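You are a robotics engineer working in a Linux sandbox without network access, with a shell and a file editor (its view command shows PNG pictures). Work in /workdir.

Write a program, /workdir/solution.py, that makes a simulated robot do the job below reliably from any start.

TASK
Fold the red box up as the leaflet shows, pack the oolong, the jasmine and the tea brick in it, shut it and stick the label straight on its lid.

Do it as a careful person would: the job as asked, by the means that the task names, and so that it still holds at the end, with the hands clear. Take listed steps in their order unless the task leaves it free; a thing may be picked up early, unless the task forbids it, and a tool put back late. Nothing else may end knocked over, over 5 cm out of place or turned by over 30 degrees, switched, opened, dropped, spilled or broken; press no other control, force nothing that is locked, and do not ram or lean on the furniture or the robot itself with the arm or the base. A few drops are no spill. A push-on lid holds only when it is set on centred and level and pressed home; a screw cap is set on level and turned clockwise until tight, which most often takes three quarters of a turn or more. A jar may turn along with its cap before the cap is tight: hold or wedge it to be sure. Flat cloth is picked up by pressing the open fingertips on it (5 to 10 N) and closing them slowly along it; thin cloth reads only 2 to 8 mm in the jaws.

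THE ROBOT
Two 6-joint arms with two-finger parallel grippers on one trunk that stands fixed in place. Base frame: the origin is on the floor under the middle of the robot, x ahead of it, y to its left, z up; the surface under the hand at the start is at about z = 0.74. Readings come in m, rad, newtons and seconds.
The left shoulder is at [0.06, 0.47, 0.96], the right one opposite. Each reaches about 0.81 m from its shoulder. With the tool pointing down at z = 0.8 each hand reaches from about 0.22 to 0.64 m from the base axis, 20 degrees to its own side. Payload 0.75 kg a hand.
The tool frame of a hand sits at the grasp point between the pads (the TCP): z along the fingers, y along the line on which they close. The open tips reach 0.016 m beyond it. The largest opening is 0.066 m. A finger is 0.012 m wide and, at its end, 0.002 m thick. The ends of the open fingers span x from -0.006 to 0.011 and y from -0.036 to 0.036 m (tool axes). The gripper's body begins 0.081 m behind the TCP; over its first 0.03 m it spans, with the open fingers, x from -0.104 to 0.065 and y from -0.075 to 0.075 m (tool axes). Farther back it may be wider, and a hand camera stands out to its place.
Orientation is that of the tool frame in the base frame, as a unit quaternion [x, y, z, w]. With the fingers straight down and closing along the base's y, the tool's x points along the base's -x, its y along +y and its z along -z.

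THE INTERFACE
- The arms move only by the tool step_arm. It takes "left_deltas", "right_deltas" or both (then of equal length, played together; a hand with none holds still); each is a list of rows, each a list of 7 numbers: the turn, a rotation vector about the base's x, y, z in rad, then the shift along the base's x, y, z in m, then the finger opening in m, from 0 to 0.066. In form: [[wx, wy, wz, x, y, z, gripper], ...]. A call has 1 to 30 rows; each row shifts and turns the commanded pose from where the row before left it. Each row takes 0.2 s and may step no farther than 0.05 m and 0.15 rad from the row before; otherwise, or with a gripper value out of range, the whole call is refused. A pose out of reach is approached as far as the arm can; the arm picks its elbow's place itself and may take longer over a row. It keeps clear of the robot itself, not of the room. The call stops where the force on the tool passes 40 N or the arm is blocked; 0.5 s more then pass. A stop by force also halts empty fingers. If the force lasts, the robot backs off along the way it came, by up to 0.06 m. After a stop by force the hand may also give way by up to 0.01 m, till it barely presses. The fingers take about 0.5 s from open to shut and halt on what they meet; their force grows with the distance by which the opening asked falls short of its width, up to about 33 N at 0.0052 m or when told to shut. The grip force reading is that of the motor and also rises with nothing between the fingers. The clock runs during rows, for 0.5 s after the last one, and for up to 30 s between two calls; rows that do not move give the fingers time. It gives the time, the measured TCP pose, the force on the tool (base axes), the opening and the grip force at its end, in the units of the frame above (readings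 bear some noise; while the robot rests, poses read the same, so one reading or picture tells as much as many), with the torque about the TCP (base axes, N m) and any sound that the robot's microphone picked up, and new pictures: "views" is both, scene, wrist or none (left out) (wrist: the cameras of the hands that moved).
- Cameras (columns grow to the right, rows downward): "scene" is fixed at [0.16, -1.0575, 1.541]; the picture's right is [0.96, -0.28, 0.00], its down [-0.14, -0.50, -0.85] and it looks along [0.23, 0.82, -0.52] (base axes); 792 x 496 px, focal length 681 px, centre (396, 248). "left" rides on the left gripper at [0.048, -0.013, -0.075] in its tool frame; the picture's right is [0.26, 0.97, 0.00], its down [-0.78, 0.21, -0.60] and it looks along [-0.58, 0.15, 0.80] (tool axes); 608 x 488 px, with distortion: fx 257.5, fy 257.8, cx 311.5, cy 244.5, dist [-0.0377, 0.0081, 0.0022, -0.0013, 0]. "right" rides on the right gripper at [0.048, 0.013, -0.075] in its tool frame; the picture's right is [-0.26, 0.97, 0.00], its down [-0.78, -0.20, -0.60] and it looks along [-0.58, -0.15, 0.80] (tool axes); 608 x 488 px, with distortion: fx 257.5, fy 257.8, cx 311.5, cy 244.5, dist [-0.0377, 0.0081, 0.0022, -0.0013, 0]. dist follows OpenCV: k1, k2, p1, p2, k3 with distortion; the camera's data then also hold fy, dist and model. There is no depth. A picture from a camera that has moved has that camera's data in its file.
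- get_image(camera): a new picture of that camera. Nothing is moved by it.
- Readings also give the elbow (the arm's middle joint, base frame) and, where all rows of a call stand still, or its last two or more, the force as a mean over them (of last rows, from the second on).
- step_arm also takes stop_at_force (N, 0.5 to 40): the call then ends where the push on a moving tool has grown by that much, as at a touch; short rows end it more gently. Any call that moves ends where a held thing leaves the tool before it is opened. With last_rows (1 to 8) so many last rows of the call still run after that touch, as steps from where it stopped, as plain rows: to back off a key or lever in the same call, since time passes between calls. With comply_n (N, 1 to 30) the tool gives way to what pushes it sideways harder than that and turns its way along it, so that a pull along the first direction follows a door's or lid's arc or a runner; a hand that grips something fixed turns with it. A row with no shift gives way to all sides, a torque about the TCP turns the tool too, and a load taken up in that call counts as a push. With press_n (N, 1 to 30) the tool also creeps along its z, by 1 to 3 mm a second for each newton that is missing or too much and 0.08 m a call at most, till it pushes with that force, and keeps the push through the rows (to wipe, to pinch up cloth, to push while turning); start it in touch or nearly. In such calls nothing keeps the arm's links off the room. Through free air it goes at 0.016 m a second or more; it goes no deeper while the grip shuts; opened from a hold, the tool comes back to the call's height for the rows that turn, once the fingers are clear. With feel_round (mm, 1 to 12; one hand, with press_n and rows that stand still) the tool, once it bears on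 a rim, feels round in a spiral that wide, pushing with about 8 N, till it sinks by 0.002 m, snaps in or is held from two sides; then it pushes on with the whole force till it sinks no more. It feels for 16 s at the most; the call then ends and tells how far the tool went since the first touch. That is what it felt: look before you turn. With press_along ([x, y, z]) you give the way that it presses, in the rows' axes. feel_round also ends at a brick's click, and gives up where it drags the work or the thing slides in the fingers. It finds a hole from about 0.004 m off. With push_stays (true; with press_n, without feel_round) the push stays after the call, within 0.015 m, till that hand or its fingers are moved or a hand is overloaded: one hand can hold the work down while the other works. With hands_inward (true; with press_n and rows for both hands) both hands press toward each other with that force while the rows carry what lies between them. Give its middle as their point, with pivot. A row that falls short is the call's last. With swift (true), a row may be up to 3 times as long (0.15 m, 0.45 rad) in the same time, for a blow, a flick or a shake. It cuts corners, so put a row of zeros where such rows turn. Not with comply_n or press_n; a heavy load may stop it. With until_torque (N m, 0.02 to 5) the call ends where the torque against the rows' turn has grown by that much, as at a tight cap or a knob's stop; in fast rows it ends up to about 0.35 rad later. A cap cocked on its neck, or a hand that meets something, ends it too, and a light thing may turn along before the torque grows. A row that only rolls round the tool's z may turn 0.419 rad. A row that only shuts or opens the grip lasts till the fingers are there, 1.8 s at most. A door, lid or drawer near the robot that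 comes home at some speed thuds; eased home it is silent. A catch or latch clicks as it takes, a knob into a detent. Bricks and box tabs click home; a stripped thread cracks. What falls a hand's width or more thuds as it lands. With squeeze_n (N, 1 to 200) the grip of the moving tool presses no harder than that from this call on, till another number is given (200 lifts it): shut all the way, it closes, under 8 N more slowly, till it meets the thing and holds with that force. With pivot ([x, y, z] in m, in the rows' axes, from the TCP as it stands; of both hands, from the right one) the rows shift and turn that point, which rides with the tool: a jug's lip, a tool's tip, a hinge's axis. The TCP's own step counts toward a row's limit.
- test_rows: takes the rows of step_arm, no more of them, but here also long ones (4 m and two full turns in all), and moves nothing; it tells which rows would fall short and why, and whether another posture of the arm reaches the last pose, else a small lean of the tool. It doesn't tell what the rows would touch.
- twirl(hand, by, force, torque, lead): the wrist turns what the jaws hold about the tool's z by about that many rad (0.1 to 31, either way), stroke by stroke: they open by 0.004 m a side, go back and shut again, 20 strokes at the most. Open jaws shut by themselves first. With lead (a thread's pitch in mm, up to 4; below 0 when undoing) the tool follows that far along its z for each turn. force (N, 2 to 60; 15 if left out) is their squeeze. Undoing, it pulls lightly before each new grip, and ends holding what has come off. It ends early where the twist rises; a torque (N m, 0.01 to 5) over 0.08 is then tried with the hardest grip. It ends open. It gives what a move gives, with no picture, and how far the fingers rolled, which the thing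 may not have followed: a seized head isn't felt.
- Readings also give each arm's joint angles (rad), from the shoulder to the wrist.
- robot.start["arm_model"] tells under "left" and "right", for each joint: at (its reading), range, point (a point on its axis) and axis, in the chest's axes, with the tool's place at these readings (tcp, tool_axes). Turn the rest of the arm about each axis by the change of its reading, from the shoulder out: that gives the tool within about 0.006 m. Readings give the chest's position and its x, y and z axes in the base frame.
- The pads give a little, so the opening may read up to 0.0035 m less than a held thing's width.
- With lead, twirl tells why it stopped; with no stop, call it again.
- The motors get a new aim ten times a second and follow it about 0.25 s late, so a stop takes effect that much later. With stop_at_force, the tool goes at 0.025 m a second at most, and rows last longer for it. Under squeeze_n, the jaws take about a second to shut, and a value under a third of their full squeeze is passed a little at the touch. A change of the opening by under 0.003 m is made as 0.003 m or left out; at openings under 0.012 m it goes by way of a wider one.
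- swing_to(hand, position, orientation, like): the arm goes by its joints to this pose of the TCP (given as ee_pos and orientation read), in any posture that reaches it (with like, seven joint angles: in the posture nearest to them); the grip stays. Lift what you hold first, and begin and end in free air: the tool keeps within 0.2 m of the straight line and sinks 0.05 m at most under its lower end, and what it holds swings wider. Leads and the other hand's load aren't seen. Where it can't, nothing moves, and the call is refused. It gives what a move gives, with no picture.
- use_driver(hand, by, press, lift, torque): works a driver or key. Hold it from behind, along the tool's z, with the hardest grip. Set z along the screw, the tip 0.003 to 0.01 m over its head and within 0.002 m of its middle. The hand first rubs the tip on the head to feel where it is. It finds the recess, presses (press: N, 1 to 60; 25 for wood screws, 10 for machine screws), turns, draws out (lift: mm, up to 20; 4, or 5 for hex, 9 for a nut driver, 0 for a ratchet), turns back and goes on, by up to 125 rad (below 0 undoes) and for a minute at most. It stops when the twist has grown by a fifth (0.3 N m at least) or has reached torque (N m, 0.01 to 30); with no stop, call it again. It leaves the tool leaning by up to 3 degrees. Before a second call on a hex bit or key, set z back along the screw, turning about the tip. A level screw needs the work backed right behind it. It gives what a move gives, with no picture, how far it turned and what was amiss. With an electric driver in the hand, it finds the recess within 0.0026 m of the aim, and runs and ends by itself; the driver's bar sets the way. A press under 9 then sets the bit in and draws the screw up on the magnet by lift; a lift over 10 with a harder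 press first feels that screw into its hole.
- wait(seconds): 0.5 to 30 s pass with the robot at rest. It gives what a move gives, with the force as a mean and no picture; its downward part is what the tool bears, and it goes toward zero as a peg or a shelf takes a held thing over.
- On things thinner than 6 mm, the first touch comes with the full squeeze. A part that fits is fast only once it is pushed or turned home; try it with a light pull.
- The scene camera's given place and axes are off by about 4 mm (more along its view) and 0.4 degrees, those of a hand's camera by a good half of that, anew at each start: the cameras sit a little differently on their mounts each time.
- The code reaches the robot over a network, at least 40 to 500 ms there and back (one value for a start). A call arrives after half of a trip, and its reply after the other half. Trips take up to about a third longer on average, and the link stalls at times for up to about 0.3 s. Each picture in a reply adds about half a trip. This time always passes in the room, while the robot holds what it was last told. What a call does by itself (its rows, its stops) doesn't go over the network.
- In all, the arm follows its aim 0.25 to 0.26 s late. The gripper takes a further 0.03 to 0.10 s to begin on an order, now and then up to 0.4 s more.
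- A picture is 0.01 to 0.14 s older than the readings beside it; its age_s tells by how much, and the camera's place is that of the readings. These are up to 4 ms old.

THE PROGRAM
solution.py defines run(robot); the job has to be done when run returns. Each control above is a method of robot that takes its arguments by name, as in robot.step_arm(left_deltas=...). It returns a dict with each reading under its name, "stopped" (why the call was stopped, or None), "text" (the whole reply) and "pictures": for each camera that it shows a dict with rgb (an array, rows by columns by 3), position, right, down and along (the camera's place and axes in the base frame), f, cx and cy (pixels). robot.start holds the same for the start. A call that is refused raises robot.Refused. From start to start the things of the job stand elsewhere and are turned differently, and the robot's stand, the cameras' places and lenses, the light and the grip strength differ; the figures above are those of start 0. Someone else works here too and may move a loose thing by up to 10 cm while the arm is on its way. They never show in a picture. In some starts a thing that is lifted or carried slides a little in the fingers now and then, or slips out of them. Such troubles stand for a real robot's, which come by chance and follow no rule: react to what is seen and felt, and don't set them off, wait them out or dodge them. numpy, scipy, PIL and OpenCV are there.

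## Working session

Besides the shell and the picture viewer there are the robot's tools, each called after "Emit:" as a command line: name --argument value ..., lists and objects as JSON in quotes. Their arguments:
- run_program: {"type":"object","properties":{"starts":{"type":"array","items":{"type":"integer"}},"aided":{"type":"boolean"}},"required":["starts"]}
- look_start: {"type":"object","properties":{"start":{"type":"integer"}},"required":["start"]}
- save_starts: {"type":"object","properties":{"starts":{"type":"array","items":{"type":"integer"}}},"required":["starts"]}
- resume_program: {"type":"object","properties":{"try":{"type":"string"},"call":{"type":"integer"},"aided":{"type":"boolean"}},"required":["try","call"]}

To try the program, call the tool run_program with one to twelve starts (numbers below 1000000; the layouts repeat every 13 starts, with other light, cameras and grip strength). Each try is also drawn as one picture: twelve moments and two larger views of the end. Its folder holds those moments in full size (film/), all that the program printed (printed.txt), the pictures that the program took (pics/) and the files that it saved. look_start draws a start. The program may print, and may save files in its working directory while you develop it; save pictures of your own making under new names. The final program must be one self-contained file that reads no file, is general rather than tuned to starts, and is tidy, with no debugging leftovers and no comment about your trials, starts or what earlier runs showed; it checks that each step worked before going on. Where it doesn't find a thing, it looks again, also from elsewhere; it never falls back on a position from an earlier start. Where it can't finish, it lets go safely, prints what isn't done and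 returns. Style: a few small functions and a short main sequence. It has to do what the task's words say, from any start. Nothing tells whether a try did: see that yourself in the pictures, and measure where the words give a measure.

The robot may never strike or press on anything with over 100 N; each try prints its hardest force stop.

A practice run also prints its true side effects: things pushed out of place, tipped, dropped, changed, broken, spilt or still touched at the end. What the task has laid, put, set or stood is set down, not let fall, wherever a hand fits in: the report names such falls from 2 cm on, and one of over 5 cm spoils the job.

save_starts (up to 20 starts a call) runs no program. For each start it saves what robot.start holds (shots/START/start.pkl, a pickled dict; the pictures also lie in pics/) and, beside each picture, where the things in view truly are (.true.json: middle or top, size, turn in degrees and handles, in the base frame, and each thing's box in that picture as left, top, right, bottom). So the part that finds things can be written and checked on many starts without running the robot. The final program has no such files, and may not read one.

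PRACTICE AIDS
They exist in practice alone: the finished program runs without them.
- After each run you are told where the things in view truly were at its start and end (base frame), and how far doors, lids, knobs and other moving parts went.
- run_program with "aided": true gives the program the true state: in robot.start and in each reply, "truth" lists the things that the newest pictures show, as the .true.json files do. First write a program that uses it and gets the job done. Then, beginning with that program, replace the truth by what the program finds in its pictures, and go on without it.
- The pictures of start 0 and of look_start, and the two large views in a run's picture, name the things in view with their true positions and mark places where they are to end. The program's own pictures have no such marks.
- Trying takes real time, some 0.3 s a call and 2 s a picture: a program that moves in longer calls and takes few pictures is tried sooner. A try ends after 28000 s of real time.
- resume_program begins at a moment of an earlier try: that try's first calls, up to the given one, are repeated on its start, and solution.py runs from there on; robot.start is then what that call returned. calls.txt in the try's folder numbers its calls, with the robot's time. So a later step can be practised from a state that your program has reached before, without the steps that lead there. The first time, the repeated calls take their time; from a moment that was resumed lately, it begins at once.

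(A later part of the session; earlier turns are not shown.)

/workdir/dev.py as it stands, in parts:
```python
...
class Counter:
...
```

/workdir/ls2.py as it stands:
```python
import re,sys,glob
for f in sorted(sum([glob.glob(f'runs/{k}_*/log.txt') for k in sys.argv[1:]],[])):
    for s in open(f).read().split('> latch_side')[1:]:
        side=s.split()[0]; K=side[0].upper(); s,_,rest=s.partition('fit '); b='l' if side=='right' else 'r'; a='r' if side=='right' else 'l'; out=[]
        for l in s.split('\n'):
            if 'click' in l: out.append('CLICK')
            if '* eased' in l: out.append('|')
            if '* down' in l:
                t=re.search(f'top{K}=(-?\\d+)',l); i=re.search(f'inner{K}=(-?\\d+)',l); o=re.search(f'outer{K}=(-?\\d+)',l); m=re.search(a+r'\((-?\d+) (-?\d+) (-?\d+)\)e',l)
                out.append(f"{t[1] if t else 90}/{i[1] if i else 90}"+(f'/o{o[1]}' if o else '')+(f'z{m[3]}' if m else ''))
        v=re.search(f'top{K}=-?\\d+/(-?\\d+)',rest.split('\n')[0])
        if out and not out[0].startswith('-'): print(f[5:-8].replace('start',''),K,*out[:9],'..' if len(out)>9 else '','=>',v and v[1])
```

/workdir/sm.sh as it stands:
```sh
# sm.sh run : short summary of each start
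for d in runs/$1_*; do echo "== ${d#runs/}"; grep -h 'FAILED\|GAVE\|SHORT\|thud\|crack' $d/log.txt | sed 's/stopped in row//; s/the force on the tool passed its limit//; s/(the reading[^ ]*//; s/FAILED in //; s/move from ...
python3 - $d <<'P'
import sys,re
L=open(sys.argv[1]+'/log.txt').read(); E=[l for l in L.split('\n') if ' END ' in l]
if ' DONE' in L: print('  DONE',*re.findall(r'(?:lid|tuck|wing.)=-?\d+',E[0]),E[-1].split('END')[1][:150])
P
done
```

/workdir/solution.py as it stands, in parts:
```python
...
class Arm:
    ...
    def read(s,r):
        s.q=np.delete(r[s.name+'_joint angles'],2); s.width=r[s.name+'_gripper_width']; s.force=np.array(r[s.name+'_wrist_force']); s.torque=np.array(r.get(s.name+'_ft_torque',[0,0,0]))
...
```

```bash
cd /workdir; sh sm.sh 111; python3 ls2.py 111 | cut -c1-100
```

```text
== 111_start100
166 SHORT left  meet the robot's body; short by 0.005 m and 0.017 rad) (41 28 0 132 -74 -35 -67) (58 48 0 76 1 38 -1)
345 FAILED swing refused right r(151 -53 115)e(-0 0 1)w66.0
702 SHORT left  meet the robot's body; short by 0.006 m and 0.017 rad) (70 34 0 101 -47 28 8) (39 56 0 67 -119 -56 -17)
  DONE lid=91 tuck=88 wingL=99 wingR=98  oolon(52 -15 21 122 0) jasmi(7 26 21 -126 0) tea b(-44 3 14 -90 0) label(20 -2 52 -1 3)
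== 111_start101
  DONE lid=92 tuck=88 wingL=99 wingR=99  oolon(43 -13 21 -5 0) jasmi(8 25 21 -116 0) tea b(-41 4 14 -89 0) label(20 -3 52 1 3)
== 111_start102
  DONE lid=92 tuck=88 wingL=98 wingR=98  oolon(40 -15 21 27 0) jasmi(6 24 21 -164 0) tea b(-45 6 14 -91 0) label(19 -4 52 0 3)
== 111_start103
297 FAILED swing refused left l(-148 -6 110)e(0 -2 1)w0.0 r(55 -52 37)e(1 -0 -1)w2.4
  DONE lid=92 tuck=88 wingL=98 wingR=98  oolon(49 -14 21 -56 0) jasmi(1 24 21 -118 0) tea b(-49 -2 14 90 0) label(18 -2 52 0 3)
== 111_start104
  DONE lid=92 tuck=88 wingL=98 wingR=98  oolon(44 -12 21 -11 0) jasmi(9 26 21 -19 0) tea b(-45 2 14 -92 0) label(17 -3 52 1 3)
== 111_start105
285 FAILED swing refused left l(-149 -2 109)e(-0 2 0)w0.0 r(55 -52 37)e(1 -1 -1)w2.3
  DONE lid=92 tuck=88 wingL=98 wingR=94  oolon(44 -10 21 77 0) jasmi(7 26 21 -99 0) tea b(-46 2 14 -87 0) label(19 -3 52 0 3)
== 111_start106
698 SHORT left  meet the robot's body; short by 0.005 m and 0.017 rad) (70 32 0 104 -45 28 10) (41 55 0 68 -123 -53 -15)
  DONE lid=92 tuck=88 wingL=99 wingR=98  oolon(46 -11 21 131 0) jasmi(5 25 21 -175 0) tea b(-46 2 14 90 0) label(19 -1 52 1 3)
== 111_start107
  DONE lid=92 tuck=88 wingL=98 wingR=98  oolon(49 -6 21 75 0) jasmi(9 26 21 78 0) tea b(-44 3 14 91 0) label(19 -3 52 1 3)
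== 111_start108
  DONE lid=92 tuck=88 wingL=98 wingR=98  oolon(46 -10 21 -11 0) jasmi(8 26 21 31 0) tea b(-43 7 14 90 0) label(20 -2 52 -1 3)
== 111_start109
  DONE lid=92 tuck=88 wingL=99 wingR=98  oolon(48 -10 21 -93 0) jasmi(6 25 21 -17 0) tea b(-44 2 14 88 0) label(21 -4 52 1 3)
== 111_start110
  DONE lid=92 tuck=88 wingL=98 wingR=98  oolon(43 -11 21 -131 0) jasmi(3 24 21 -64 0) tea b(-44 3 14 -91 0) label(18 -5 52 -1 3)
== 111_start99
90 path :  12 (right hand):  at 40 N (the readin l(-168 -27 18)e(0 0 0)w51.7 r(171 -29 19)e(0 0 0)w53.1
  DONE lid=92 tuck=88 wingL=99 wingR=99  oolon(42 -14 21 87 0) jasmi(7 26 21 -86 0) tea b(-49 -1 14 -90 0) label(17 -4 52 1 3)
111_100 R CLICK 90/90z52  => 91
111_100 L CLICK 93/86z49  => 93
111_101 R CLICK 93/86z50  => 93
111_101 L CLICK 94/86z48  => 94
111_102 R CLICK 93/86z52  => 93
111_102 L CLICK 95/84z48  => 95
111_103 R CLICK 94/86z49  => 94
111_103 L CLICK 94/86z48  => 94
111_104 R CLICK 93/86z50  => 93
111_104 L 48/100/o86z48 CLICK 93/86z47  => 93
111_105 R CLICK 94/86z53  => 94
111_105 L 50/98/o86z46 CLICK 94/85z45  => 94
111_106 R CLICK 94/86z51  => 94
111_106 L CLICK 94/86z46  => 94
111_107 R CLICK 93/86z52  => 93
111_107 L CLICK 93/86z47  => 93
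111_108 R CLICK 93/86z51  => 93
111_108 L 46/101/o86z48 49/99/o87z49 43/103/o86z48  => 41
111_108 L CLICK 93/86z45  => 93
111_109 R CLICK 93/86z51  => 93
111_109 L CLICK 94/85z50  => 94
111_110 R CLICK 90/90z48  => 90
111_110 L CLICK 94/86z50  => 94
111_99 R CLICK 90/90z48  => 91
111_99 L CLICK 94/86z46  => 94
```

```bash
cd /workdir
mkdir -p bak3; cp core.py vis.py room.py find.py geo.py scan.py shift.py carry.py job.py dev.py bak3/; for m in black yapf autopep8 ruff pyflakes; do python3 -c "import $m" 2>/dev/null && echo have $m; done; python3 --version; sed -n '1,40p;60,200p' vis.py; cat room.py
```

```text
Python 3.13.15
# ---------------------------------------------------------------- the blank
CARD=0.0026
def _mirror(poly): return [(-u,v) for u,v in poly][::-1]
def _sym(half): return half+_mirror(half)
def _flip(poly): return [(u,-v) for u,v in poly][::-1]
_EAR=[(90,54.5),(135,54.5),(138.5,58),(138.5,85),(114,100),(90,101)]
_SIDE={'outer':('base',93.3,[(93.3,-52.7),(144.3,-52.7),(144.3,52.7),(93.3,52.7)]),
       'top':('outer',144.3,[(144.3,-49.7),(151,-49.5),(151,49.5),(144.3,49.7)]),
       'inner':('top',151,[(151,-49.5),(201,-46.5),(201,46.5),(151,49.5)]),
       'bear':('back',90,_EAR),'fear':('front',90,_flip(_EAR)),
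       'wing':('lid',82.5,[(82.5,105),(94,109.5),(108,121.5),(118,135),(126,150),(126,184),(82.5,198)])}
PANELS={'base':(None,None,None,_sym([(93.3,-51.5),(93.3,51.5)])),
        'front':('base',(0,-51.5),(-1,0,0),_sym([(0,-92),(7.8,-95.2),(11,-103),(90,-103),(90,-51.5)])),
        'back':('base',(0,51.5),(1,0,0),_sym([(90,51.5),(90,102.1)])),
        'lid':('back',(0,102.1),(1,0,0),_sym([(82.5,102.1),(82.5,202)])),
        'tuck':('lid',(0,202),(1,0,0),_sym([(78.5,202),(78.5,229.5),(76,239),(69,246.5),(58.5,249.5)]))}
for _n,(_p,_u,_poly) in _SIDE.items():
    for _s,_k in ((1,'R'),(-1,'L')):
        PANELS[_n+_k]=(_p+_k if _p in _SIDE else _p,(_s*_u,0),(0,-_s,0),_poly if _s>0 else _mirror(_poly))
def panel_poses(ang):
    T={}
    for n,(par,piv,axis,_) in PANELS.items():
        if par is None: T[n]=(np.eye(3),np.zeros(3)); continue
        Rp,tp=T[par]; a=np.radians(ang.get(n,0.)); R=rx(a*axis[0]) if axis[0] else ry(a*axis[1]); c=np.array([*piv,0])/1000
        T[n]=(Rp@R,tp+Rp@(c-R@c))
    return T
def _samples(step=4.):
    S=[]
    for k,(n,(_,_,_,poly)) in enumerate(PANELS.items()):
        P=np.array(poly,float)
        for a,b in zip(P,np.roll(P,-1,0)):
            L=np.linalg.norm(b-a)
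            if L<3: continue
            m=max(1,int(L/step)); t=(b-a)/L
            for f in (np.arange(m)+.5)/m: S.append([k,*((a+f*(b-a))/1000),*t])
    return np.array(S)
SAMPLES=_samples(); SK=SAMPLES[:,0].astype(int)
def model_points(ang):
    T=panel_poses(ang); Rs=np.array([T[n][0] for n in PANELS])[SK]; ts=np.array([T[n][1] for n in PANELS])[SK]
    return ts+np.einsum('nij,nj->ni',Rs[:,:,:2],SAMPLES[:,1:3]),np.einsum('nij,nj->ni',Rs[:,:,:2],SAMPLES[:,3:5]),Rs[:,:,2]
        z=np.maximum(Q[...,2],0.005); x=Q[...,0]/z; y=Q[...,1]/z; k1,k2,p1,p2,_=s.dist
        r=np.minimum(x*x+y*y,4.); g=1+k1*r+k2*r*r
        cx,cy=np.clip(x,-2,2),np.clip(y,-2,2)
        return np.stack([x*g+2*p1*cx*cy+p2*(r+2*cx*cx),y*g+p1*(r+2*cy*cy)+2*p2*cx*cy],-1)*s.f+s.c
    def project(s,P): return s.pix((np.asarray(P)-s.p)@s.R)
    def rays(s,px):
        px=np.asarray(px,float).reshape(-1,2); t=(px-s.c)/s.f; x=t.copy()
        for _ in range(6): x+=t-(s.pix(np.c_[x,np.ones(len(x))])-s.c)/s.f
        return np.c_[x,np.ones(len(x))]@s.R.T
    def on_plane(s,px,z):
        d=s.rays(px); return s.p+d*((z-s.p[2])/d[:,2])[:,None]
def sample(img,px):
    return cv2.remap(img,px[...,0].astype(np.float32),px[...,1].astype(np.float32),cv2.INTER_LINEAR,borderMode=cv2.BORDER_REPLICATE)
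def silhouette(view,Q,N):
    m=np.zeros((view.h,view.w),np.uint8)
    for side in (-1,0,1):
        q=Q+side*N*CARD/2; px=np.clip(view.pix(q)*8,-1e5,1e5).astype(np.int32)
        for k in range(len(PANELS)):
            a=px[(SK==k)&(q[:,2]>0.01)]
            if len(a)>2: cv2.fillPoly(m,[a],1,shift=3)
    return m
def edge_matches(view,A,o,ang,reach):
    P,T,N=model_points(ang); Q,T,N=P@A.T+o,T@A.T,N@A.T
    px=view.pix(Q); t=view.pix(Q+T*1e-3)-px; t/=np.linalg.norm(t,axis=1)[:,None]+1e-9
    n=np.c_[t[:,1],-t[:,0]]
    n*=-np.sign(((view.pix(Q+np.cross(N,T)*1e-3)-px)*n).sum(1))[:,None]
    side=np.sign(((view.pix(Q+N*1e-3)-px)*n).sum(1))
    px=view.pix(Q+side[:,None]*N*CARD/2)
    i=np.flatnonzero((Q[:,2]>0.02)&(px>3).all(1)&(px<[view.w-4,view.h-4]).all(1))
    if len(i): i=i[sample(silhouette(view,Q,N).astype(np.float32),px[i,None]+n[i,None]*np.array([2.2,3.5,5.])[:,None]).max(1)<0.3]
    if len(i)==0: return i,side[i],n[i],px[i]
    d=np.arange(-reach-4,reach+4.1,1.); line=px[i,None]+n[i,None]*d[:,None]
    red=sample(view.redness,line)
    lit=(sample(view.lit,line)>0)&(sample(view.hidden,line)==0)&(line>0).all(2)&(line<[view.w-1,view.h-1]).all(2)
    a,b=red[:,:-8],red[:,8:]; slope=np.maximum(red[:,3:-5]-red[:,5:-3],0)
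    good=(np.maximum(a,red[:,2:-6])>0.5)&(np.minimum(b,red[:,6:-2])<0.36)&(a>0.36)&lit[:,:-8]&lit[:,8:]
    score=np.where(good,slope/(1+(d[4:-4]/reach)**2),0)
    j=score.argmax(1); found=score.max(1)>0.04
    w=np.where(np.abs(np.arange(score.shape[1])-j[:,None])<=2,slope**2,0)+1e-12
    off=(w*d[4:-4]).sum(1)/w.sum(1)
    i,off=i[found],off[found]
    return i,side[i],n[i],px[i]+n[i]*off[:,None]
def fit_box(view,A0,o0,S,ang,free):
    """Box pose in the camera's axes and the free fold angles, from the red outline."""
    names=list(free); x=np.zeros(6+len(names)); prior=np.zeros((len(x),len(x)))
    prior[:6,:6]=np.linalg.inv(S); prior[6:,6:]=np.diag([free[n]**-2. for n in names]); eps=np.r_[[1e-5]*6,[1e-3]*len(names)]
    def state(x):
        D=expm(x[:3])
        return D@A0,D@o0+x[3:6],{**ang,**{n:ang.get(n,0)+x[6+k] for k,n in enumerate(names)}}
    for reach in (36,28,20,14,10,7,5,4,3):
        i,side,n,tgt=edge_matches(view,*state(x),reach)
        if len(i)<12: return None
        def res(x):
            A,o,a=state(x); P,_,N=model_points(a)
            return ((view.pix((P[i]+side[:,None]*N[i]*CARD/2)@A.T+o)-tgt)*n).sum(1)
        r0=res(x); J=np.stack([(res(x+d)-r0)/e for e,d in zip(eps,np.diag(eps))],1); dx=np.zeros(len(x))
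        for it in range(5):
            c=max(0.8,reach/(2+it)); w=1/(1+((r0+J@dx)/c)**2)**2/(c*c*8)
            H=J.T@(J*w[:,None])+prior; dx=-np.linalg.solve(H,J.T@(w*r0)+prior@x)
        x=x+dx; r=r0+J@dx
    A,o,a=state(x); cov=np.linalg.inv(H)
    return dict(A=A,o=o,ang=a,n=int((np.abs(r)<1.5).sum()),rms=float(np.sqrt(np.mean(np.minimum(r*r,4)))),cov=cov,x=x,sd={n:cov[6+k,6+k]**.5 for k,n in enumerate(names)})
def _corners(poly,step=20.):
    P=np.array(poly,float)
    return np.vstack([np.linspace(a,b,int(np.linalg.norm(b-a)/step)+1,endpoint=False) for a,b in zip(P,np.roll(P,-1,0))])/1000
CORNERS={n:_corners(p[3]) for n,p in PANELS.items()}
def cover(view,A,o,poses):
    """The box as this view would show it, at a quarter of the picture's size."""
    m=np.zeros(view.kind.shape,np.uint8)
    Q=np.vstack([CORNERS[n]@R[:,:2].T+t for n,(R,t) in poses.items()])@A.T+o
    px=np.clip((view.pix(Q)-1.5)*2,-1e5,1e5).astype(np.int32); k=0
    for C in CORNERS.values():
        a=px[k:k+len(C)][Q[k:k+len(C),2]>0.01]; k+=len(C)
        if len(a)>2: cv2.fillPoly(m,[a],1,shift=3)
    return m
# ---------------------------------------------------------------- keeping clear
def grid(lo,hi,step):
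    return np.stack(np.meshgrid(*[np.linspace(a,b,int((b-a)/step)+2 if b>a else 1) for a,b in zip(lo,hi)],indexing='ij'),-1).reshape(-1,len(lo))
def _sheet(poly):
    P=np.array(poly,np.float32); inner=[p for p in grid(P.min(0),P.max(0),16) if cv2.pointPolygonTest(P,tuple(map(float,p)),True)>4]
    return np.vstack([_corners(poly,8.),np.reshape(inner,(-1,2))/1000])
SHEETS={n:_sheet(p[3]) for n,p in PANELS.items()}
CUBE=grid((-1,-1,-1),(1,1,1),3)
def hand_parts(side,width):
    """Middles and half sizes of the blocks that enclose a hand, in its tool axes; the fingers come last."""
    h=width*500
    B=[(-22,22,-75,75,-105,-81),(-28,28,-32,32,-215,-105),(-104,-22,-22,22,-135,-84),(22,65,-13*side-14,-13*side+14,-98,-70)]
    for x0,x1,t,z0,z1 in ((-20,20,34,-81,-55),(-16,17,26,-55,-30),(-12,15,17,-30,-9),(-7,12,10,-9,6),(-3,10,4,6,16)):
        B+=[(x0,x1,h,h+t,z0,z1),(x0,x1,-h-t,-h,z0,z1)]
    B=np.reshape(B,(-1,3,2))/1000
    return B.mean(2),np.ptp(B,axis=2)/2
def hand_points(a,q,width):
    p,R=a.tool(q); mid,half=hand_parts(a.side,width)
    return p+np.vstack([m+grid(-h,h,.022) for m,h in zip(mid,half)])@R.T
def box_points(g,ang,skip=()):
    Rb,tb=g.box()
    P=[SHEETS[n]@R[:,:2].T+t for n,(R,t) in panel_poses(ang).items() if n not in skip and (R[2,2]<.999 or t[2]>.002)]
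    return np.vstack([np.zeros((0,3)),*P])@Rb.T+tb
def gaps(a,q,width,points):
    """How far each block of the hand stays from the points, the table and the robot's own platform."""
    p,R=a.tool(q); mid,half=hand_parts(a.side,width)
    L=(points-p)@R; L=L[(np.abs(L+[.02,0,.1])<[.15,.14,.18]).all(1)]
    C=p+(mid[:,None]+half[:,None]*CUBE)@R.T
    d=np.minimum(C[...,2]-TABLE,np.maximum(C[...,0]-.174,C[...,2]-.856)).min(1)
    if len(L): d=np.minimum(d,np.linalg.norm(np.maximum(np.abs(L[:,None]-mid)-half,0),axis=2).min(0))
    return np.minimum(d,.06)
def obstacles(g,a):
    b=g.other(a)
    return np.vstack([box_points(g,g.ang),hand_points(b,b.q,b.width),*g.fixed.values()])
def flipped(q): return np.r_[q[:3],wrap(q[3]+np.pi),-q[4],wrap(q[5]+np.pi)]
def turns_over(qa,qb): return qa[4]*qb[4]<0 or (min(abs(qa[4]),abs(qb[4]))<.25 and abs(qa[3]-qb[3])>.5)
def aloof(q):
    """The posture with the same wrist angles, but high up by the arm's own shoulder."""
    return np.r_[.6,-.1,1.4,q[3:]]
def waypoints(a,goal):
    """Postures by way of which a hand may get from where it is to goal."""
    nodes=[a.aim,goal]
    for q in (a.aim,goal):
        p,R=a.tip(q); home=unit(homeward(a,p))
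        nodes+=[a.solve(p+d,R,q) for d in (UP*.05,UP*.12,-R[:,2]*.07,(-.03,0,.04),UP*.08+home*.08,UP*.16+home*.12)]
    nodes+=[np.array([q0,-.1,1.5,0,q4,0]) for q0 in (.4,.8) for q4 in (1.2,.5,-.5)]
    nodes+=[aloof(a.aim),aloof(goal)]
    return [q for q in nodes if q is not None]
def shortest(cost,free):
    """The cheapest chain from node 0 to node 1 all of whose steps are free, or None."""
    known=set()
    while True:
        length,before=dijkstra(np.where(np.isfinite(cost),cost,0),indices=0,return_predecessors=True)
        if np.isinf(length[1]): return None
        chain=[1]
        while chain[0]: chain.insert(0,before[chain[0]])
        for step in zip(chain,chain[1:]):
            if step not in known and not free(*step): cost[step]=np.inf; break
            known.add(step)
        else: return chain
def route(g,a,goal,width):
    """The shortest chain of joint moves to goal, by way of raised poses, that keeps clear of everything."""
    points=obstacles(g,a); width=max(width,a.grip)
    def gap(q):
        d=gaps(a,q,width,points).min(); p=a.tip(q)[0]
        return min(d,p[2]-TABLE-.03,np.linalg.norm(points-p,axis=1).min()-a.load) if a.load else d
    nodes=np.array(waypoints(a,goal)); room=[gap(q) for q in nodes]
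    def free(i,j):
        qa,qb=nodes[i],nodes[j]; n=int(np.abs(qb-qa)@[30,30,20,10,12,6])+2
        want=margin+.018*turns_over(qa,qb)
        return all(gap(qa+(qb-qa)*k/n)>min(want,room[i]+growth*k,room[j]+growth*(n-k))-.004 for k in range(1,n))
    for margin,growth in ((.022,.002),(.014,.001),(.008,0)):
        cost=np.abs(nodes[:,None]-nodes)@[3,3,2,1,1,.5]+.3
        cost[:,[k>1 and d<margin for k,d in enumerate(room)]]=np.inf
        if chain:=shortest(cost,free): return nodes[chain[1:]]
    raise Failed(f'the {a.name} hand finds no free way')
def go_to(g,a,goal,width):
    """Follow the route to a posture; returns False if the robot refuses a swing on it."""
    way=[]
    def run():
        if way: g.move({a:[(*a.tip(q),width,np.zeros(3),q) for q in way]},step=.045,turn=.14,joint=True)
        way.clear()
    for q in route(g,a,goal,width):
        if a.adrift or turns_over(way[-1] if way else a.aim,q):
            run()
            if not a.swing(q): return False
        else: way.append(q)
    if not way and abs(a.grip-width)>.002: way.append(goal)
    run()
    return True
def travel(g,a,pose,then=()):
    """Through free air to a pose, in a posture from which the hand can go on to the poses in then."""
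    goal=a.posture([pose,*then]); width=a.grip if pose[2] is None else pose[2]
    if not go_to(g,a,goal,width):
        a.adrift=False
        if not all(go_to(g,a,q,width) for q in (aloof(a.aim),aloof(goal),goal)): raise Failed(f'the {a.name} arm finds no way round')
    if np.linalg.norm(a.error())>.01: a.swing(goal)
def ease(qs):
    """Degrees that the joints keep from their limits, a straight elbow and a straight wrist."""
    d=np.degrees(qs)
    return min(d[:,2].min()-40,np.abs(d[:,4]).min()-10,(np.degrees(HI)-d)[:,[1,2,4]].min()*1.5,(d-np.degrees(LO))[:,4].min()*1.5,172-np.abs(d[:,[3,5]]).max())
def merit(a,poses,points,width):
    """The least margin, in mm or degrees, with which the hand can go through the poses."""
    options=a.postures(poses)
    if not options: return -50.
    qs=max(options,key=ease); d=np.array([gaps(a,q,width,points) for q in qs])*1000
    return min(ease(qs),d[:,:4].min()-4,d[:,4:-4].min()+8,d[:,-4:].min()+14)
```

```bash
cd /workdir; cat shift.py; sed '/^def look_again/,/^    return \[held_pose(xy,z+up/d' carry.py; sed -n '/^def hold_rim/,/^def catch_side/p' job.py
```

```text
# ---------------------------------------------------------------- sliding the box
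PIVOT=np.array([0,.04])
OUTLINE=np.vstack(list(CORNERS.values()))-PIVOT
WORK_ZONE=np.vstack([grid((-.345,-.065),(.345,.065),.02),grid((-.28,-.135),(.28,.145),.02),grid((-.14,.14),(.14,.25),.02)])
SOLID=np.array([p for _,_,_,poly in PANELS.values() for p in grid((-200,-100),(200,250),6) if cv2.pointPolygonTest(np.float32(poly),tuple(p),True)>15])/1000-PIVOT
def centred(box): return np.r_[box[:2]+turned(PIVOT,box[2]),box[2]]
def footprint(state): return state[:2]+turned(OUTLINE,state[2])
def room_map(g):
    """How far each place on the table is from what must not be pushed."""
    points=np.vstack([p[:,:2] for name,p in g.fixed.items() if name not in SIZE])
    return np.minimum(KDTree(points).query(PLAN)[0],PLAN[...,0]-.16).astype(np.float32)
def clearance(room,states): return sample(room,(np.array([footprint(s) for s in states])-PLAN[0,0])[...,::-1]/CELL).min(1)
def work_place(g,margin,turn):
    """Where both hands reach all of the box, with its front on the table and room for the lid and the hands."""
    room=room_map(g); feeder=g.fixed['feeder']
    def cost(box):
        x,y,_=box; beside=np.abs(feeder[np.abs(feeder[:,0]-x)<.08,1]-y).min(initial=1)
        return (abs(x-.368)+abs(y-.032-.5*(x-.368))+10*max(0,g.edge+margin-x)+2*max(0,.33-beside)
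                +10*max(0,.015-clearance(room,[centred(box)])[0]))
    return min(grid((.345,.02,turn),(.42,.056,turn),.005),key=cost)
def between(a,b): return np.linspace(a,b,int(np.linalg.norm(b[:2]-a[:2])/.012+abs(b[2]-a[2])/.1)+2)
def slide_plan(g):
    """Places of the blank's middle, with its turn, by way of which it gets to the work place untouched."""
    room=room_map(g); start,goal=centred(g.x[36:]),centred(g.goal); short=wrap(goal[2]-start[2])
    want=min(.02,*clearance(room,[start,goal]))-.002; plans=[]
    for turn in (short,short-2*np.pi*np.sign(short))[:1+(abs(short)>1.5)]:
        end=np.r_[goal[:2],start[2]+turn]; plans.append([start,end])
        for via in grid((max(.38,g.edge+.09),-.04),(.47,.1),.02):
            plans+=[[start,*(np.r_[via,start[2]+f*turn] for f in shares),end] for shares in ((0,),(.25,),(.5,),(.75,),(1,),(0,1),(.2,.8))]
    def cost(knots):
        legs=np.abs(np.diff(knots,axis=0)); states=np.vstack([between(*leg) for leg in zip(knots,knots[1:])])
        return legs[:,:2].sum()+.1*np.ceil(legs[:,2]+.01).sum()+30*max(0,want-clearance(room,states).min())
    return min(plans,key=cost)
def pull_poses(a,track,z,grip): return [finger_pose(a,track[0],z+.07,grip),*(finger_pose(a,xy,z+.003,grip) for xy in track)]
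def pull(g,tracks,z,grip,push):
    """Press the fingertips on something of height z and take it along, each hand on its own track."""
    def pose(a,xy,lift,force=(0,0,0)): return finger_pose(a,xy,z+lift,grip,force)
    g.move({a:pose(a,track[0],.011) for a,track in tracks.items()},step=.015)
    g.move({a:pose(a,track[0],.003,-UP*push) for a,track in tracks.items()},free=False,hold=1)
    g.move({a:[pose(a,q,.003,push*np.r_[.35*unit(q-p+1e-9),-1]) for p,q in zip(track,track[1:])] for a,track in tracks.items()},free=False,hold=1)
    ends={a:a.tip()[0] for a in tracks}
    g.move({a:[pose(a,p,lift) for lift in (.005,.06)] for a,p in ends.items()},free=False,step=.012)
def slide_tracks(g,start,end):
    """For each hand the way of a place on the blank that is well away from its slits and edges."""
    spots=turned(SOLID,(start[2]+end[2])/2); near=np.clip(.47-max(start[0],end[0]),-.035,0); tracks={}
    for a in g.arms:
        spot=SOLID[np.linalg.norm(spots-(near,.1*a.side),axis=1).argmin()]
        tracks[a]=[s[:2]+turned(spot,s[2]) for s in between(start,end)]
    return tracks
def slide_blank(g,start,end):
    """One stroke with a fingertip of each hand on either side of the blank's middle."""
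    tracks=slide_tracks(g,start,end)
    for a,track in tracks.items():
        over,*way=pull_poses(a,track,.002,0); travel(g,a,over,way)
    locate(g)
    if np.linalg.norm(centred(g.x[36:])[:2]-start[:2])>.015: return
    pull(g,tracks,.002,0,8)
    g.x[36:]=*(end[:2]-turned(PIVOT,end[2])),wrap(end[2])
def misplaced(g,shift,turn):
    off=g.x[36:]-g.goal
    return np.linalg.norm(off[:2])>shift or abs(wrap(off[2]))>np.radians(turn)
def make_way(g):
    """Put aside the tea that stands where the box slides or the hands work; returns the way for the box."""
    for _ in range(4):
        knots=slide_plan(g)
        swept=np.vstack([footprint(s) for leg in zip(knots,knots[1:]) for s in between(*leg)])
        if not clear_away(g,np.vstack([swept,g.goal[:2]+turned(WORK_ZONE,g.goal[2])])): return knots
        stand_back(g)
    raise Failed('the tea cannot be got out of the way')
def place_blank(g):
    for stroke in range(14):
        start,end=make_way(g)[:2]
        if not misplaced(g,.008+.0007*stroke,3+.2*stroke): return
        attempt(g,lambda:slide_blank(g,start,start+(end-start)/np.ceil(abs(end[2]-start[2])+.01))); stand_back(g)
    raise Failed('the blank does not slide to where the hands can fold it')
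# ---------------------------------------------------------------- carrying the tea
def hand_for(g,name): return g.left if g.things[name][1]>-.15 else g.right
def grip_height(name): return .008 if name=='tea brick' else .022
def nearest(points,others): return KDTree(np.asarray(others)[:,:2]).query(np.asarray(points)[:,:2])[0]
def in_box(g,xy): return bool((np.abs(g.local(np.r_[xy[:2],0])[:2])<(68,36)).all())
def choose_grasp(g,name,to,bearings,leans):
    """The best margin for carrying a thing, and the bearings and lean of the hand that give it."""
    a=hand_for(g,name); points=np.vstack([box_points(g,g.ang),*(p for n,p in g.fixed.items() if n!=name)])
    towards=g.things[name][2]+np.radians(range(0,360,180 if name=='tea brick' else 20))
    def margin(poses,width): return min(merit(a,poses,points,width),25)
    grasps=[(margin(carry_poses(g,name,to,t,t,lean)[:2],OPEN),t,lean) for t in towards for lean in leans]
    grasps=sorted(grasps,key=lambda k:3*np.abs(wrap(k[1]-np.array(bearings))).min()-min(k[0],16))[:12]
    options=[(m,(t,b,lean,wide)) for m,t,lean in grasps for b in bearings for wide in {False,in_box(g,to)}]
    options=[(min(m,margin(carry_poses(g,name,to,*grasp),SIZE[name][1])),m,grasp) for m,grasp in options]
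    return max(options,key=lambda o:o[0]+.2*o[1]-abs(wrap(o[2][1]-o[2][0]))-o[2][3])[::2]
def convey(g,a,poses,step):
    if not .017<a.width<.051: raise Failed('the tea is not in the hand')
    g.move({a:poses},free=False,step=step)
def carry(g,name,to,grasp):
    """Take a thing up and set it down at to. Returns False if it or the box has moved, or it has slipped."""
    a=hand_for(g,name); poses=carry_poses(g,name,to,*grasp); turn=g.things[name][2]; inside=in_box(g,to)
    if not come_over(g,a,name,poses,.02): return False
    poses=carry_poses(g,name,to,grasp[0]+(g.things[name][2]-turn)*(name=='tea brick'),*grasp[1:]); place,last=np.r_[to[:2],grasp[1]],poses[-1]
    try:
        g.move({a:poses[:2]},step=.012); g.settle(a)
        g.move({a:opened(poses[1],0)},free=False,hold=4,squeeze_n=25); a.load=.045
        convey(g,a,poses[2:3],.012); convey(g,a,poses[3:-1],.02); g.settle(a,.002)
        gone=inside and not in_place(g,g.other(a))
        if gone:
            convey(g,a,[poses[-3],*(raised(pose,.04) for pose in poses[-5:1:-1])],.02)
            place,last=g.things[name],opened(poses[1],0)
        convey(g,a,[last],.01)
    except Failed:
        if a.load: g.things[name]=np.r_[a.tip()[0][:2],g.things[name][2]]
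        back_off(g,a); stand_back(g); seek(g,a,name)
        return False
    loose=opened(last,a.width+.008); a.load=0
    g.move({a:loose},free=False,hold=2,squeeze_n=200); g.move({a:raised(loose,.06)},step=.015)
    note(g,name,place); g.move({a:opened(raised(loose,.075),OPEN)})
    if gone or inside and not in_place(g,g.other(a)): stand_back(g); seek(g,a,name); return False
    if look_again(g,name,[g.look(a)],.03) is None: seek(g,a,name)
    return True
def back_off(g,a):
    """Stop pushing, let go, draw the fingers back and rise."""
    p,R=a.tip(); a.load=0; back=np.maximum(-R[:,2],(-1,-1,0))
    with suppress(Failed):
        g.move({a:(p,R,min(a.width+.025,OPEN))},free=False,hold=3,squeeze_n=200)
        for out,up in ((.05,.06),(.03,.07),(0,.07),(.07,0)):
            way=[(p+back*out,R),(p+back*out+UP*up,R)]
            if a.follow(a.aim,[(p,R),*way]) is not None: return g.move({a:way},free=False,step=.015)
def parking(g,name,zone):
    """The nearest bare place within easy reach, out of the zone and away from all else."""
    a=hand_for(g,name); places=PLAN[::2,::2][cv2.erode(g.free.astype(np.uint8),np.ones((19,19)))[::2,::2]>0]
    reach=np.linalg.norm(places-(.06,.47*a.side),axis=1); crowd=np.vstack([p for n,p in g.fixed.items() if n!=name])
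    margin=np.minimum.reduce([.14-np.abs(reach-.38),nearest(places,zone)-.022-np.hypot(*SIZE[name][:2])/2,nearest(places,crowd)-.06])
    if margin.max()<0: raise Failed(f'there is no room to put the {name} aside')
    return places[(np.linalg.norm(places-g.things[name][:2],axis=1)-20*np.minimum(margin,.02)).argmin()]
def fetch(g,name,zone):
    """Make a thing easier to grasp: move its neighbour away, or else draw it nearer under the fingertips."""
    a=hand_for(g,name); x=g.things[name]; home=unit(homeward(a,x))[:2]; along=turned((.02,0),x[2])*(name=='tea brick')
    track=[x[:2]+along*np.sign(along@home)+home*d for d in np.arange(0,.13,.012)]
    for other in unpacked(g):
        if other!=name and nearest(track,g.fixed[other]).min()<.06: return park(g,other,np.vstack([zone,track]),False)
    if come_over(g,a,name,pull_poses(a,track,SIZE[name][2],.012),.012):
        pull(g,{a:track},SIZE[name][2],.012,5); note(g,name,np.r_[x[:2]+track[-1]-track[0],x[2]]); seek(g,a,name)
def park(g,name,zone,may_fetch=True):
    for _ in range(6):
        to=parking(g,name,zone); margin,grasp=choose_grasp(g,name,to,np.radians((30,60,90,120,210,240,270,300) if name=='tea brick' else range(0,360,45)),(0,20,35,45))
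        if margin<2 and may_fetch: fetch(g,name,zone)
        elif carry(g,name,to,grasp): return
    raise Failed(f'the {name} cannot be put aside')
def clear_away(g,zone):
    """Put aside what stands in the zone; says whether anything did."""
    names=[name for name in unpacked(g) if nearest(g.fixed[name],zone).min()<.02]
    for name in sorted(names,key=lambda name:g.things[name][0]):
        if nearest(g.fixed[name],zone).min()<.02: park(g,name,zone)
    return bool(names)
def unpacked(g): return [name for name in SLOTS if name in g.fixed]
def pack(g,name):
    zone=g.goal[:2]+turned(grid((-.29,-.1),(.29,.2),.02),g.goal[2])
    for least in range(2,-7,-1):
        if in_box(g,g.things[name]):
            del g.fixed[name]
            return
        centre_box(g); a=hand_for(g,name); rest(g,g.other(a))
        travel(g,a,held_pose(g.at(*SLOTS[name]),.1,g.x[38]-np.pi/2,OPEN)); locate(g,a)
        if misplaced(g,.03,10): stand_back(g); continue
        to=g.at(*SLOTS[name]); margin,grasp=choose_grasp(g,name,to,[g.x[38]-np.pi/2],(20,25))
        if margin<least: park(g,name,zone)
        else: carry(g,name,to,grasp)
    raise Failed(f'the {name} does not go into the box')
def pack_tea(g):
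    g.filled=True
    for name in unpacked(g): pack(g,name)
    stand_back(g)
def hold_rim(g,a):
    """Take the front wall between the pads, set it upright and by it draw the box to the work place."""
    travel(g,a,rim_pose(a,g.ang['front'],.04,55),[rim_pose(a,90,0)]); see(g,a,**loose(g,'front')); wall=g.ang['front']
    g.move({a:rim_pose(a,wall,.04)},step=.012); g.settle(a); pinch(g,a,rim_pose(a,wall,0))
    g.x[36:]=g.goal; g.ang['front']=90; g.loosen(.004,.03)
    g.move({a:rim_pose(a,90,0,2)},free=False,step=.01,turn=.05); g.settle(a); g.move({a:rim_pose(a,90,0,0,5)},free=False); mark(g,'rim')
def release_rim(g,a):
    g.move({a:[rim_pose(a,90,0),rim_pose(a,86,.036),rim_pose(a,86,.036)]},free=False); g.move({a:rim_pose(a,86,.036,55)},step=.015)
def slide_open(g): hold_rim(g,g.left); release_rim(g,g.left)
def slide_packed(g):
    """Take the box between the closed fingertips of both hands and slide it to the work place."""
    def both(*poses): return {a:[clamp_pose(a,*k) for k in poses] for a in g.arms}
    if clear_away(g,np.vstack([box[:2]+turned(grid((-.27,-.08),(.27,.08),.02),box[2]) for box in between(g.x[36:],g.goal)])): stand_back(g)
    for a in g.arms: travel(g,a,clamp_pose(a,125,45),[clamp_pose(a,97)])
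    see(g,*g.arms); g.move(both((108,),(97,),(97,25,3.5)),free=False,step=.008); way={a:[] for a in g.arms}
    for box in between(g.x[36:].copy(),g.goal):
        g.x[36:]=box
        for a in g.arms: way[a].append(clamp_pose(a,97,25,3.5))
    g.move(way,free=False,hold=1); mark(g,'clamped',g.left)
    g.move(both((97,),(108,),(125,45)),free=False,step=.008)
def centre_box(g):
    """Bring the box back to the middle of both hands' reach if it has strayed."""
    slack,slide_box=((.02,6),slide_packed) if g.filled else ((.012,4),slide_open)
    def done(): stand_back(g,**loose(g,'front','back')); return not misplaced(g,*slack)
    if misplaced(g,*slack): insist(g,'the box does not slide back',lambda:slide_box(g),done)
def fold_ear_pair(g,a):
    b=g.other(a); hold_rim(g,b)
    for v in (1,-1):
        wall,ear=wall_names(a,v)
        if g.ang.get(ear,0)<68: push_round(g,a,lambda *angles:ear_poses(a,v,angles,EAR_LEAN[v]),ear,.022,**{ear:5,wall:3})
    release_rim(g,b)
def fold_ears(g):
    for a in g.arms:
        free={own(a,'bear'):12,own(a,'fear'):12,'back':6,'front':6}
        insist(g,'an ear does not fold in',lambda:fold_ear_pair(g,a),lambda:min(stand_back(g,**free)[:2])>=68)
def hold_lid(g,a):
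    """Take the lid by its edge, set it upright and press the box on the table."""
    travel(g,a,lid_pose(a,g.ang['back'],.05,75),[lid_pose(a,90,0)]); see(g,a,**loose(g,'back')); wall=g.ang['back']+g.ang.get('lid',0)*.4
    g.move({a:lid_pose(a,wall,.05)},step=.015); g.settle(a); pinch(g,a,lid_pose(a,wall,0))
    g.move({a:[lid_pose(a,wall,0,push=2),lid_pose(a,90,0,push=4)]},free=False,step=.008); g.ang.update(back=90,lid=0); g.loosen(.003,.02)
def release_lid(g,a):
    g.move({a:[lid_pose(a,90,0),lid_pose(a,90,.05),lid_pose(a,90,.05)]},free=False); g.move({a:lid_pose(a,90,.05,80)},step=.015)
def side_names(a): return [own(a,n) for n in ('outer','top','inner')]
def side_angles(g,a): return [g.ang.get(name,0) for name in side_names(a)]
def catch_side(g,a):
```

```bash
cd /workdir; cat geo.py; cat > unused.py <<'E'
import ast,re,collections
src=''.join(open(f+'.py').read() for f in 'core vis room find geo scan shift carry job'.split()); T=ast.parse(src)
use=collections.Counter([n.id for n in ast.walk(T) if isinstance(n,ast.Name) and isinstance(n.ctx,ast.Load)]+[n.attr for n in ast.walk(T) if isinstance(n,ast.Attribute) and isinstance(n.ctx,ast.Load)])
print('unused defs',[n.name for n in ast.walk(T) if isinstance(n,ast.FunctionDef) and not use[n.name]])
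print('unused stores',{getattr(n,'id',None) or n.attr for n in ast.walk(T) if isinstance(n,(ast.Name,ast.Attribute)) and isinstance(n.ctx,ast.Store) and not use[getattr(n,'id',None) or n.attr]})
for f in ast.walk(T):
    if isinstance(f,ast.FunctionDef):
        L={n.id for n in ast.walk(f) if isinstance(n,ast.Name) and isinstance(n.ctx,ast.Load)}
        u=({n.id for n in ast.walk(f) if isinstance(n,ast.Name) and isinstance(n.ctx,ast.Store)}|{a.arg for a in f.args.args})-L-{'_'}
        if u: print(f.name,u)
print('no doc:',*[f.name for b in [T]+[c for c in T.body if isinstance(c,ast.ClassDef)] for f in b.body if isinstance(f,(ast.FunctionDef,ast.ClassDef)) and not ast.get_docstring(f)])
E
python3 unused.py
```

```text
def crease_pose(a,heel,out,cam,skew,angle,width,lift=0.,grip=None,push=0.):
    """One fingertip at heel, the other one width away on a panel that has risen by angle."""
    out,cam=np.array(out,float),np.array(cam,float); c,s=cs(angle); ck,sk=cs(skew)
    span=out*c+UP*s; normal=UP*c-out*s
    point=np.array([*heel,2.6+lift])+span*width/2+normal*4.7*abs(sk)
    return a.pose(point,normal*ck+cam*sk,cam,width/1000 if grip is None else grip,(0,0,-push))
def astride(a,panel,ang,point,slant,cam,grip,away=0.,push=(0,0,0)):
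    """The fingers on either face of a panel, the tips at point, the hand lying in its plane."""
    R,t=panel_poses(ang)[panel]; c,s=cs(slant); back=R@[c,s,0]
    return a.pose(R@[*point,0]+t*1000+UP*1.3+back*away,back,cam*(R@[-s,c,0]),grip,push)
def ear_pose(a,v,wall,ear,grip,away=0.,push=(0,0,0),slant=28,point=(112,78)):
    name,panel=('back','bearR') if v>0 else ('front','fearR')
    return astride(a,panel,{name:wall,panel:ear},(point[0],v*point[1]),v*slant,-v,grip,away,push)
def att(az,tilt,roll):
    """A hand's back and camera directions: it leans by tilt toward az; at roll 0 the camera is on its low side."""
    M=rz(np.radians(az))@ry(np.radians(tilt))@rz(np.radians(roll))
    return M[:,2],M[:,0]
def hold_pose(a,u,v,lean,lift=0.,push=0.):
    return a.pose((u,v,5+lift),*att(*lean),.004,(0,0,-push))
def ear_point(v,ear,clear=5.5,r=33,z=18):
    c,s=cs(ear)
    return (90+r*c+clear*s,v*(54-r*s+clear*c),z)
def mix(a,b,f): return np.add(a,np.subtract(b,a)*np.clip(f,0,1))
def ear_poses(a,v,angles,P):
    out=[]
    for t in angles:
        c,s=cs(t)
        out.append(a.pose(ear_point(v,t,z=P[0]),*att(*mix(P[1:4],P[4:7],t/146)),0.,(-s,-v*c,0)))
    return out
def side_pose(a,u,z,tilt,width,tip=0):
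    """Across the side wall, leaning outward by tilt; u and z place the outer fingertip if tip is 1."""
    c,s=cs(tilt); d=-tip*width/2
    return a.pose((u+c*d,-22,z-s*d),(s,-.1,c),(.1*s,1,.1*c),width/1000)
def side_grip(a,outer,top,inner,width=0,r=28):
    R,t=panel_poses({'outerR':outer,'topR':top,'innerR':inner})['innerR']; u,_,z=R[:,0]*(151+r)+t*1000
    return side_pose(a,u,z+1.3,min(90-outer-top-inner,12),width)
CATCH=((208,6,46),(193,6,42),(186,13,36),(176,21,28),(164,27,18),(155,29,12))
RAISE=((0,0,84),(30,3,55),(60,5,30,0,25),(88,5,13,0,22))
EAR_LEAN={1:(22,-5,37,124,-8,42,82),-1:(26,10,35,60,10,40,78)}
def lid_pose(a,wall,grip,away=0.,push=0.): return astride(a,'lid',{'back':wall},(68,138),28,-1,grip,away,(0,0,-push))
def rim_pose(a,wall,grip,away=0.,push=0.): return astride(a,'front',{'front':wall},(55,-88),-90,1,grip,away,(0,0,-push))
def poke_pose(a,u,z,push=0.):
    """A fingertip inside the box at u and z, reaching across to the far side wall."""
    c,s=cs(45)
    return a.pose((3*c-u,-18,z-3*s),(s,0,c),(0,1,0),.006,(-push,0,0))
def fork_pose(a,u,z,lean=66,push=(0,0,0),width=44,roll=36):
    """From outside: the lower fingertip at u and z on the side wall, the upper finger over its ridge."""
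    (c,s),(cr,sr)=cs(lean),cs(roll); low,v=np.array([c,0,-s]),np.array([0,1.,0])
    return a.pose(np.array([u,-20,z])-(cr*low-sr*v)*width/2,(s,0,c),cr*v+sr*low,width/1000,push)
FORK=((175,36,54),(150,36,54),(125,37,54),(105,38,48),(95,38,44))
POKE=((50,75),(50,40),(54,27),(60,21.5),(66,19.5))
def flap_poses(a,panel,point,angles,leans,ang={},clear=5.5):
    """Closed fingertips that push a flap round by its printed face; the hand's attitude goes through leans."""
    out=[]; leans=np.array(leans,float)
    for t in angles:
        R,o=panel_poses({'back':90,**ang,panel:t})[panel]
        lean=[np.interp(t,np.linspace(0,146,len(leans)),k) for k in leans.T]
        out.append(a.pose(R@[*point,-clear]+o*1000+UP*1.3,*att(*lean),0.,R[:,2]))
    return out
WING_LEAN=((10,68,90),(-40,68,130))
TUCK_LEAN=((-55,19,45),(-95,37,160))
def tuck_grip(a,grip,away=0.,push=0.):
    R,o=panel_poses({'back':90,'tuck':68})['tuck']; back=att(-62,62,0)[0]; back=unit(back-R[:,2]*(back@R[:,2])*.6)
    return a.pose(R@[25,230,0]+o*1000+UP*1.3+back*away,back,np.cross(back,-R[:,2]),grip,(0,0,-push))
def corner_pose(a,lid,width=28,steep=33,slant=15,away=0.,push=0.):
    """Astride a wing's crease: one fingertip on the lid, the other one on the wing."""
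    R,o=panel_poses({'back':90,'lid':lid})['lid']; (c,s),(ck,sk)=cs(steep),cs(slant)
    back,across=R@[c*ck,sk,-s*ck],R@[s,0,c]
    return a.pose(R@[62,174,-1.3]+o*1000+UP*1.3+across*width/2+back*away,back,np.cross(across,back),width/1000,(0,0,-push))
def edge_pose(a,lid,tuck,steep,away=0.,push=0.,inset=26):
    """Astride the tuck flap's crease: one fingertip on the lid, the other one where it bends the flap to tuck."""
    R,o=panel_poses({'back':90,'lid':lid})['lid']; (c,s),(ct,st),(ck,sk)=cs(steep),cs(tuck),cs(np.interp(lid,(25,60),(24,10)))
    width=min((1.3+inset*st-1.3*ct)/max(-cs(tuck+steep)[0],.1),62); back,across=R@[sk,c*ck,-s*ck],R@[0,s,c]
    return a.pose(R@[-12,202-inset,-1.3]+o*1000+UP*1.3+across*width/2+back*away,back,(1,0,0),width/1000,(0,0,-push))
def held_pose(xy,z,toward,grip,lean=20):
    """The grasp of a thing that stands at xy; the hand leans toward that bearing, its camera on top."""
    c,s=cs(lean); out=np.array([np.cos(toward),np.sin(toward),0]); back=UP*c+out*s
    return np.array([*xy[:2],TABLE+z])-out*s*.006,frame(-back,UP*s-out*c),grip
SLOTS={'oolong':(42,-15),'jasmine':(3,20),'tea brick':(-45,3)}
def clamp_pose(a,u,z=25,push=0.): return a.pose((u,-5,z),*att(0,55,280),0.,(-push,0,0))
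def stop_pose(a,gap=0.): return a.pose((12,56.5+gap,38),*att(*STOP),0.)
STOP=(26,49,91)
def label_pose(place,z,pitch,grip,away=0.,depth=.011):
    """Fingers over and under the near edge of a label that lies at place (x, y, turn)."""
    M=rz(place[2]); c,s=cs(pitch); ahead=M@[0,c,-s]
    return np.array([*place[:2],TABLE+z])+M@[0,depth-.023,0]-ahead*away,frame(ahead,M@[-1,0,0]),grip
def press_pose(a,u,v,z,push=0.,grip=0.): return a.pose((u,v,z),*att(*PRESS),grip,(0,0,-push))
PRESS=(18,30,170)
def shifted(pose,by): return (pose[0]+by,*pose[1:3])
def backed(pose,d): return shifted(pose,-pose[1][:,2]*d)
def raised(pose,d): return shifted(pose,UP*d)
def opened(pose,grip): return (*pose[:2],grip)
def homeward(a,xy): return np.array([.06-xy[0],.47*a.side-xy[1],0])
def finger_pose(a,xy,z,grip=OPEN,push=(0,0,0)):
    """Fingertips over xy; the farther off it is, the more the hand leans toward its shoulder."""
    home=homeward(a,xy); lean=np.interp(np.linalg.norm(home),(.5,.6,.68,.72,.745),(12,22,36,46,54)); c,s=cs(lean)
    return np.array([*xy[:2],TABLE+z]),frame(-UP*c-unit(home)*s,mix((-1,0,0),unit(home),(lean-25)/20)),grip,np.array(push,float)
def gaze_pose(a,x,y,z,ahead,inward,roll): return np.array([x,y*a.side,z]),frame([ahead,-a.side*inward,-1],[-np.cos(roll),a.side*np.sin(roll),0]),OPEN
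def front_slant(a):
    """How far the hand on the front ear may slant without its back meeting the robot's platform."""
    return np.interp(a.at(230,-171,0)[0],(.193,.223),(-4,6))
def low_pose(a,v,wall,grip,away=0.):
    slant=15 if v>0 else front_slant(a)
    return ear_pose(a,v,wall,46-wall/12,grip,away,slant=slant,point=(113,80))
OVER=((56,22),(75,13),(90,5),(105,-5),(120,-14),(135,-21),(149,-27))
def high_pose(a,v,wall,grip,away=0.,push=0.): return ear_pose(a,v,wall,np.interp(wall,*zip(*OVER)),grip,away,(0,0,-push),34 if v>0 else 27,(116,84))
unused defs ['framey', '__init__', '__init__', '__init__', 'on_plane']
unused stores {'_'}
_samples {'n'}
mark {'tag', 'g'}
camera {'s'}
no doc: rx ry rz expm logm wrap unit frame framey Failed cs fk ik _slab Arm Rig _mirror _sym _flip panel_poses _samples model_points View sample silhouette edge_matches _corners grid _sheet hand_points box_points obstacles flipped turns_over plan_grid ramp slide turned oblong spot_blank ear_pose hold_pose ear_point mix ear_poses side_grip lid_pose rim_pose tuck_grip clamp_pose stop_pose press_pose shifted backed raised opened homeward gaze_pose low_pose high_pose block tour refresh find_thing survey rest locate centred footprint clearance between pull_poses misplaced place_blank hand_for grip_height nearest in_box convey park unpacked pack pack_tea own mark pinch crease_flaps hold let_go wall_names raise_walls loose release_rim slide_open fold_ear_pair fold_ears release_lid side_names side_angles fold_side fold_sides release_tuck push_wing press_lid shut_lid bring_label stick_label run __init__ read tool tip solve postures resync learn at dir pose error __init__ other settle box at local camera look search jacobian update loosen track fit_fingers __init__ smoothed hull pix project rays on_plane
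```

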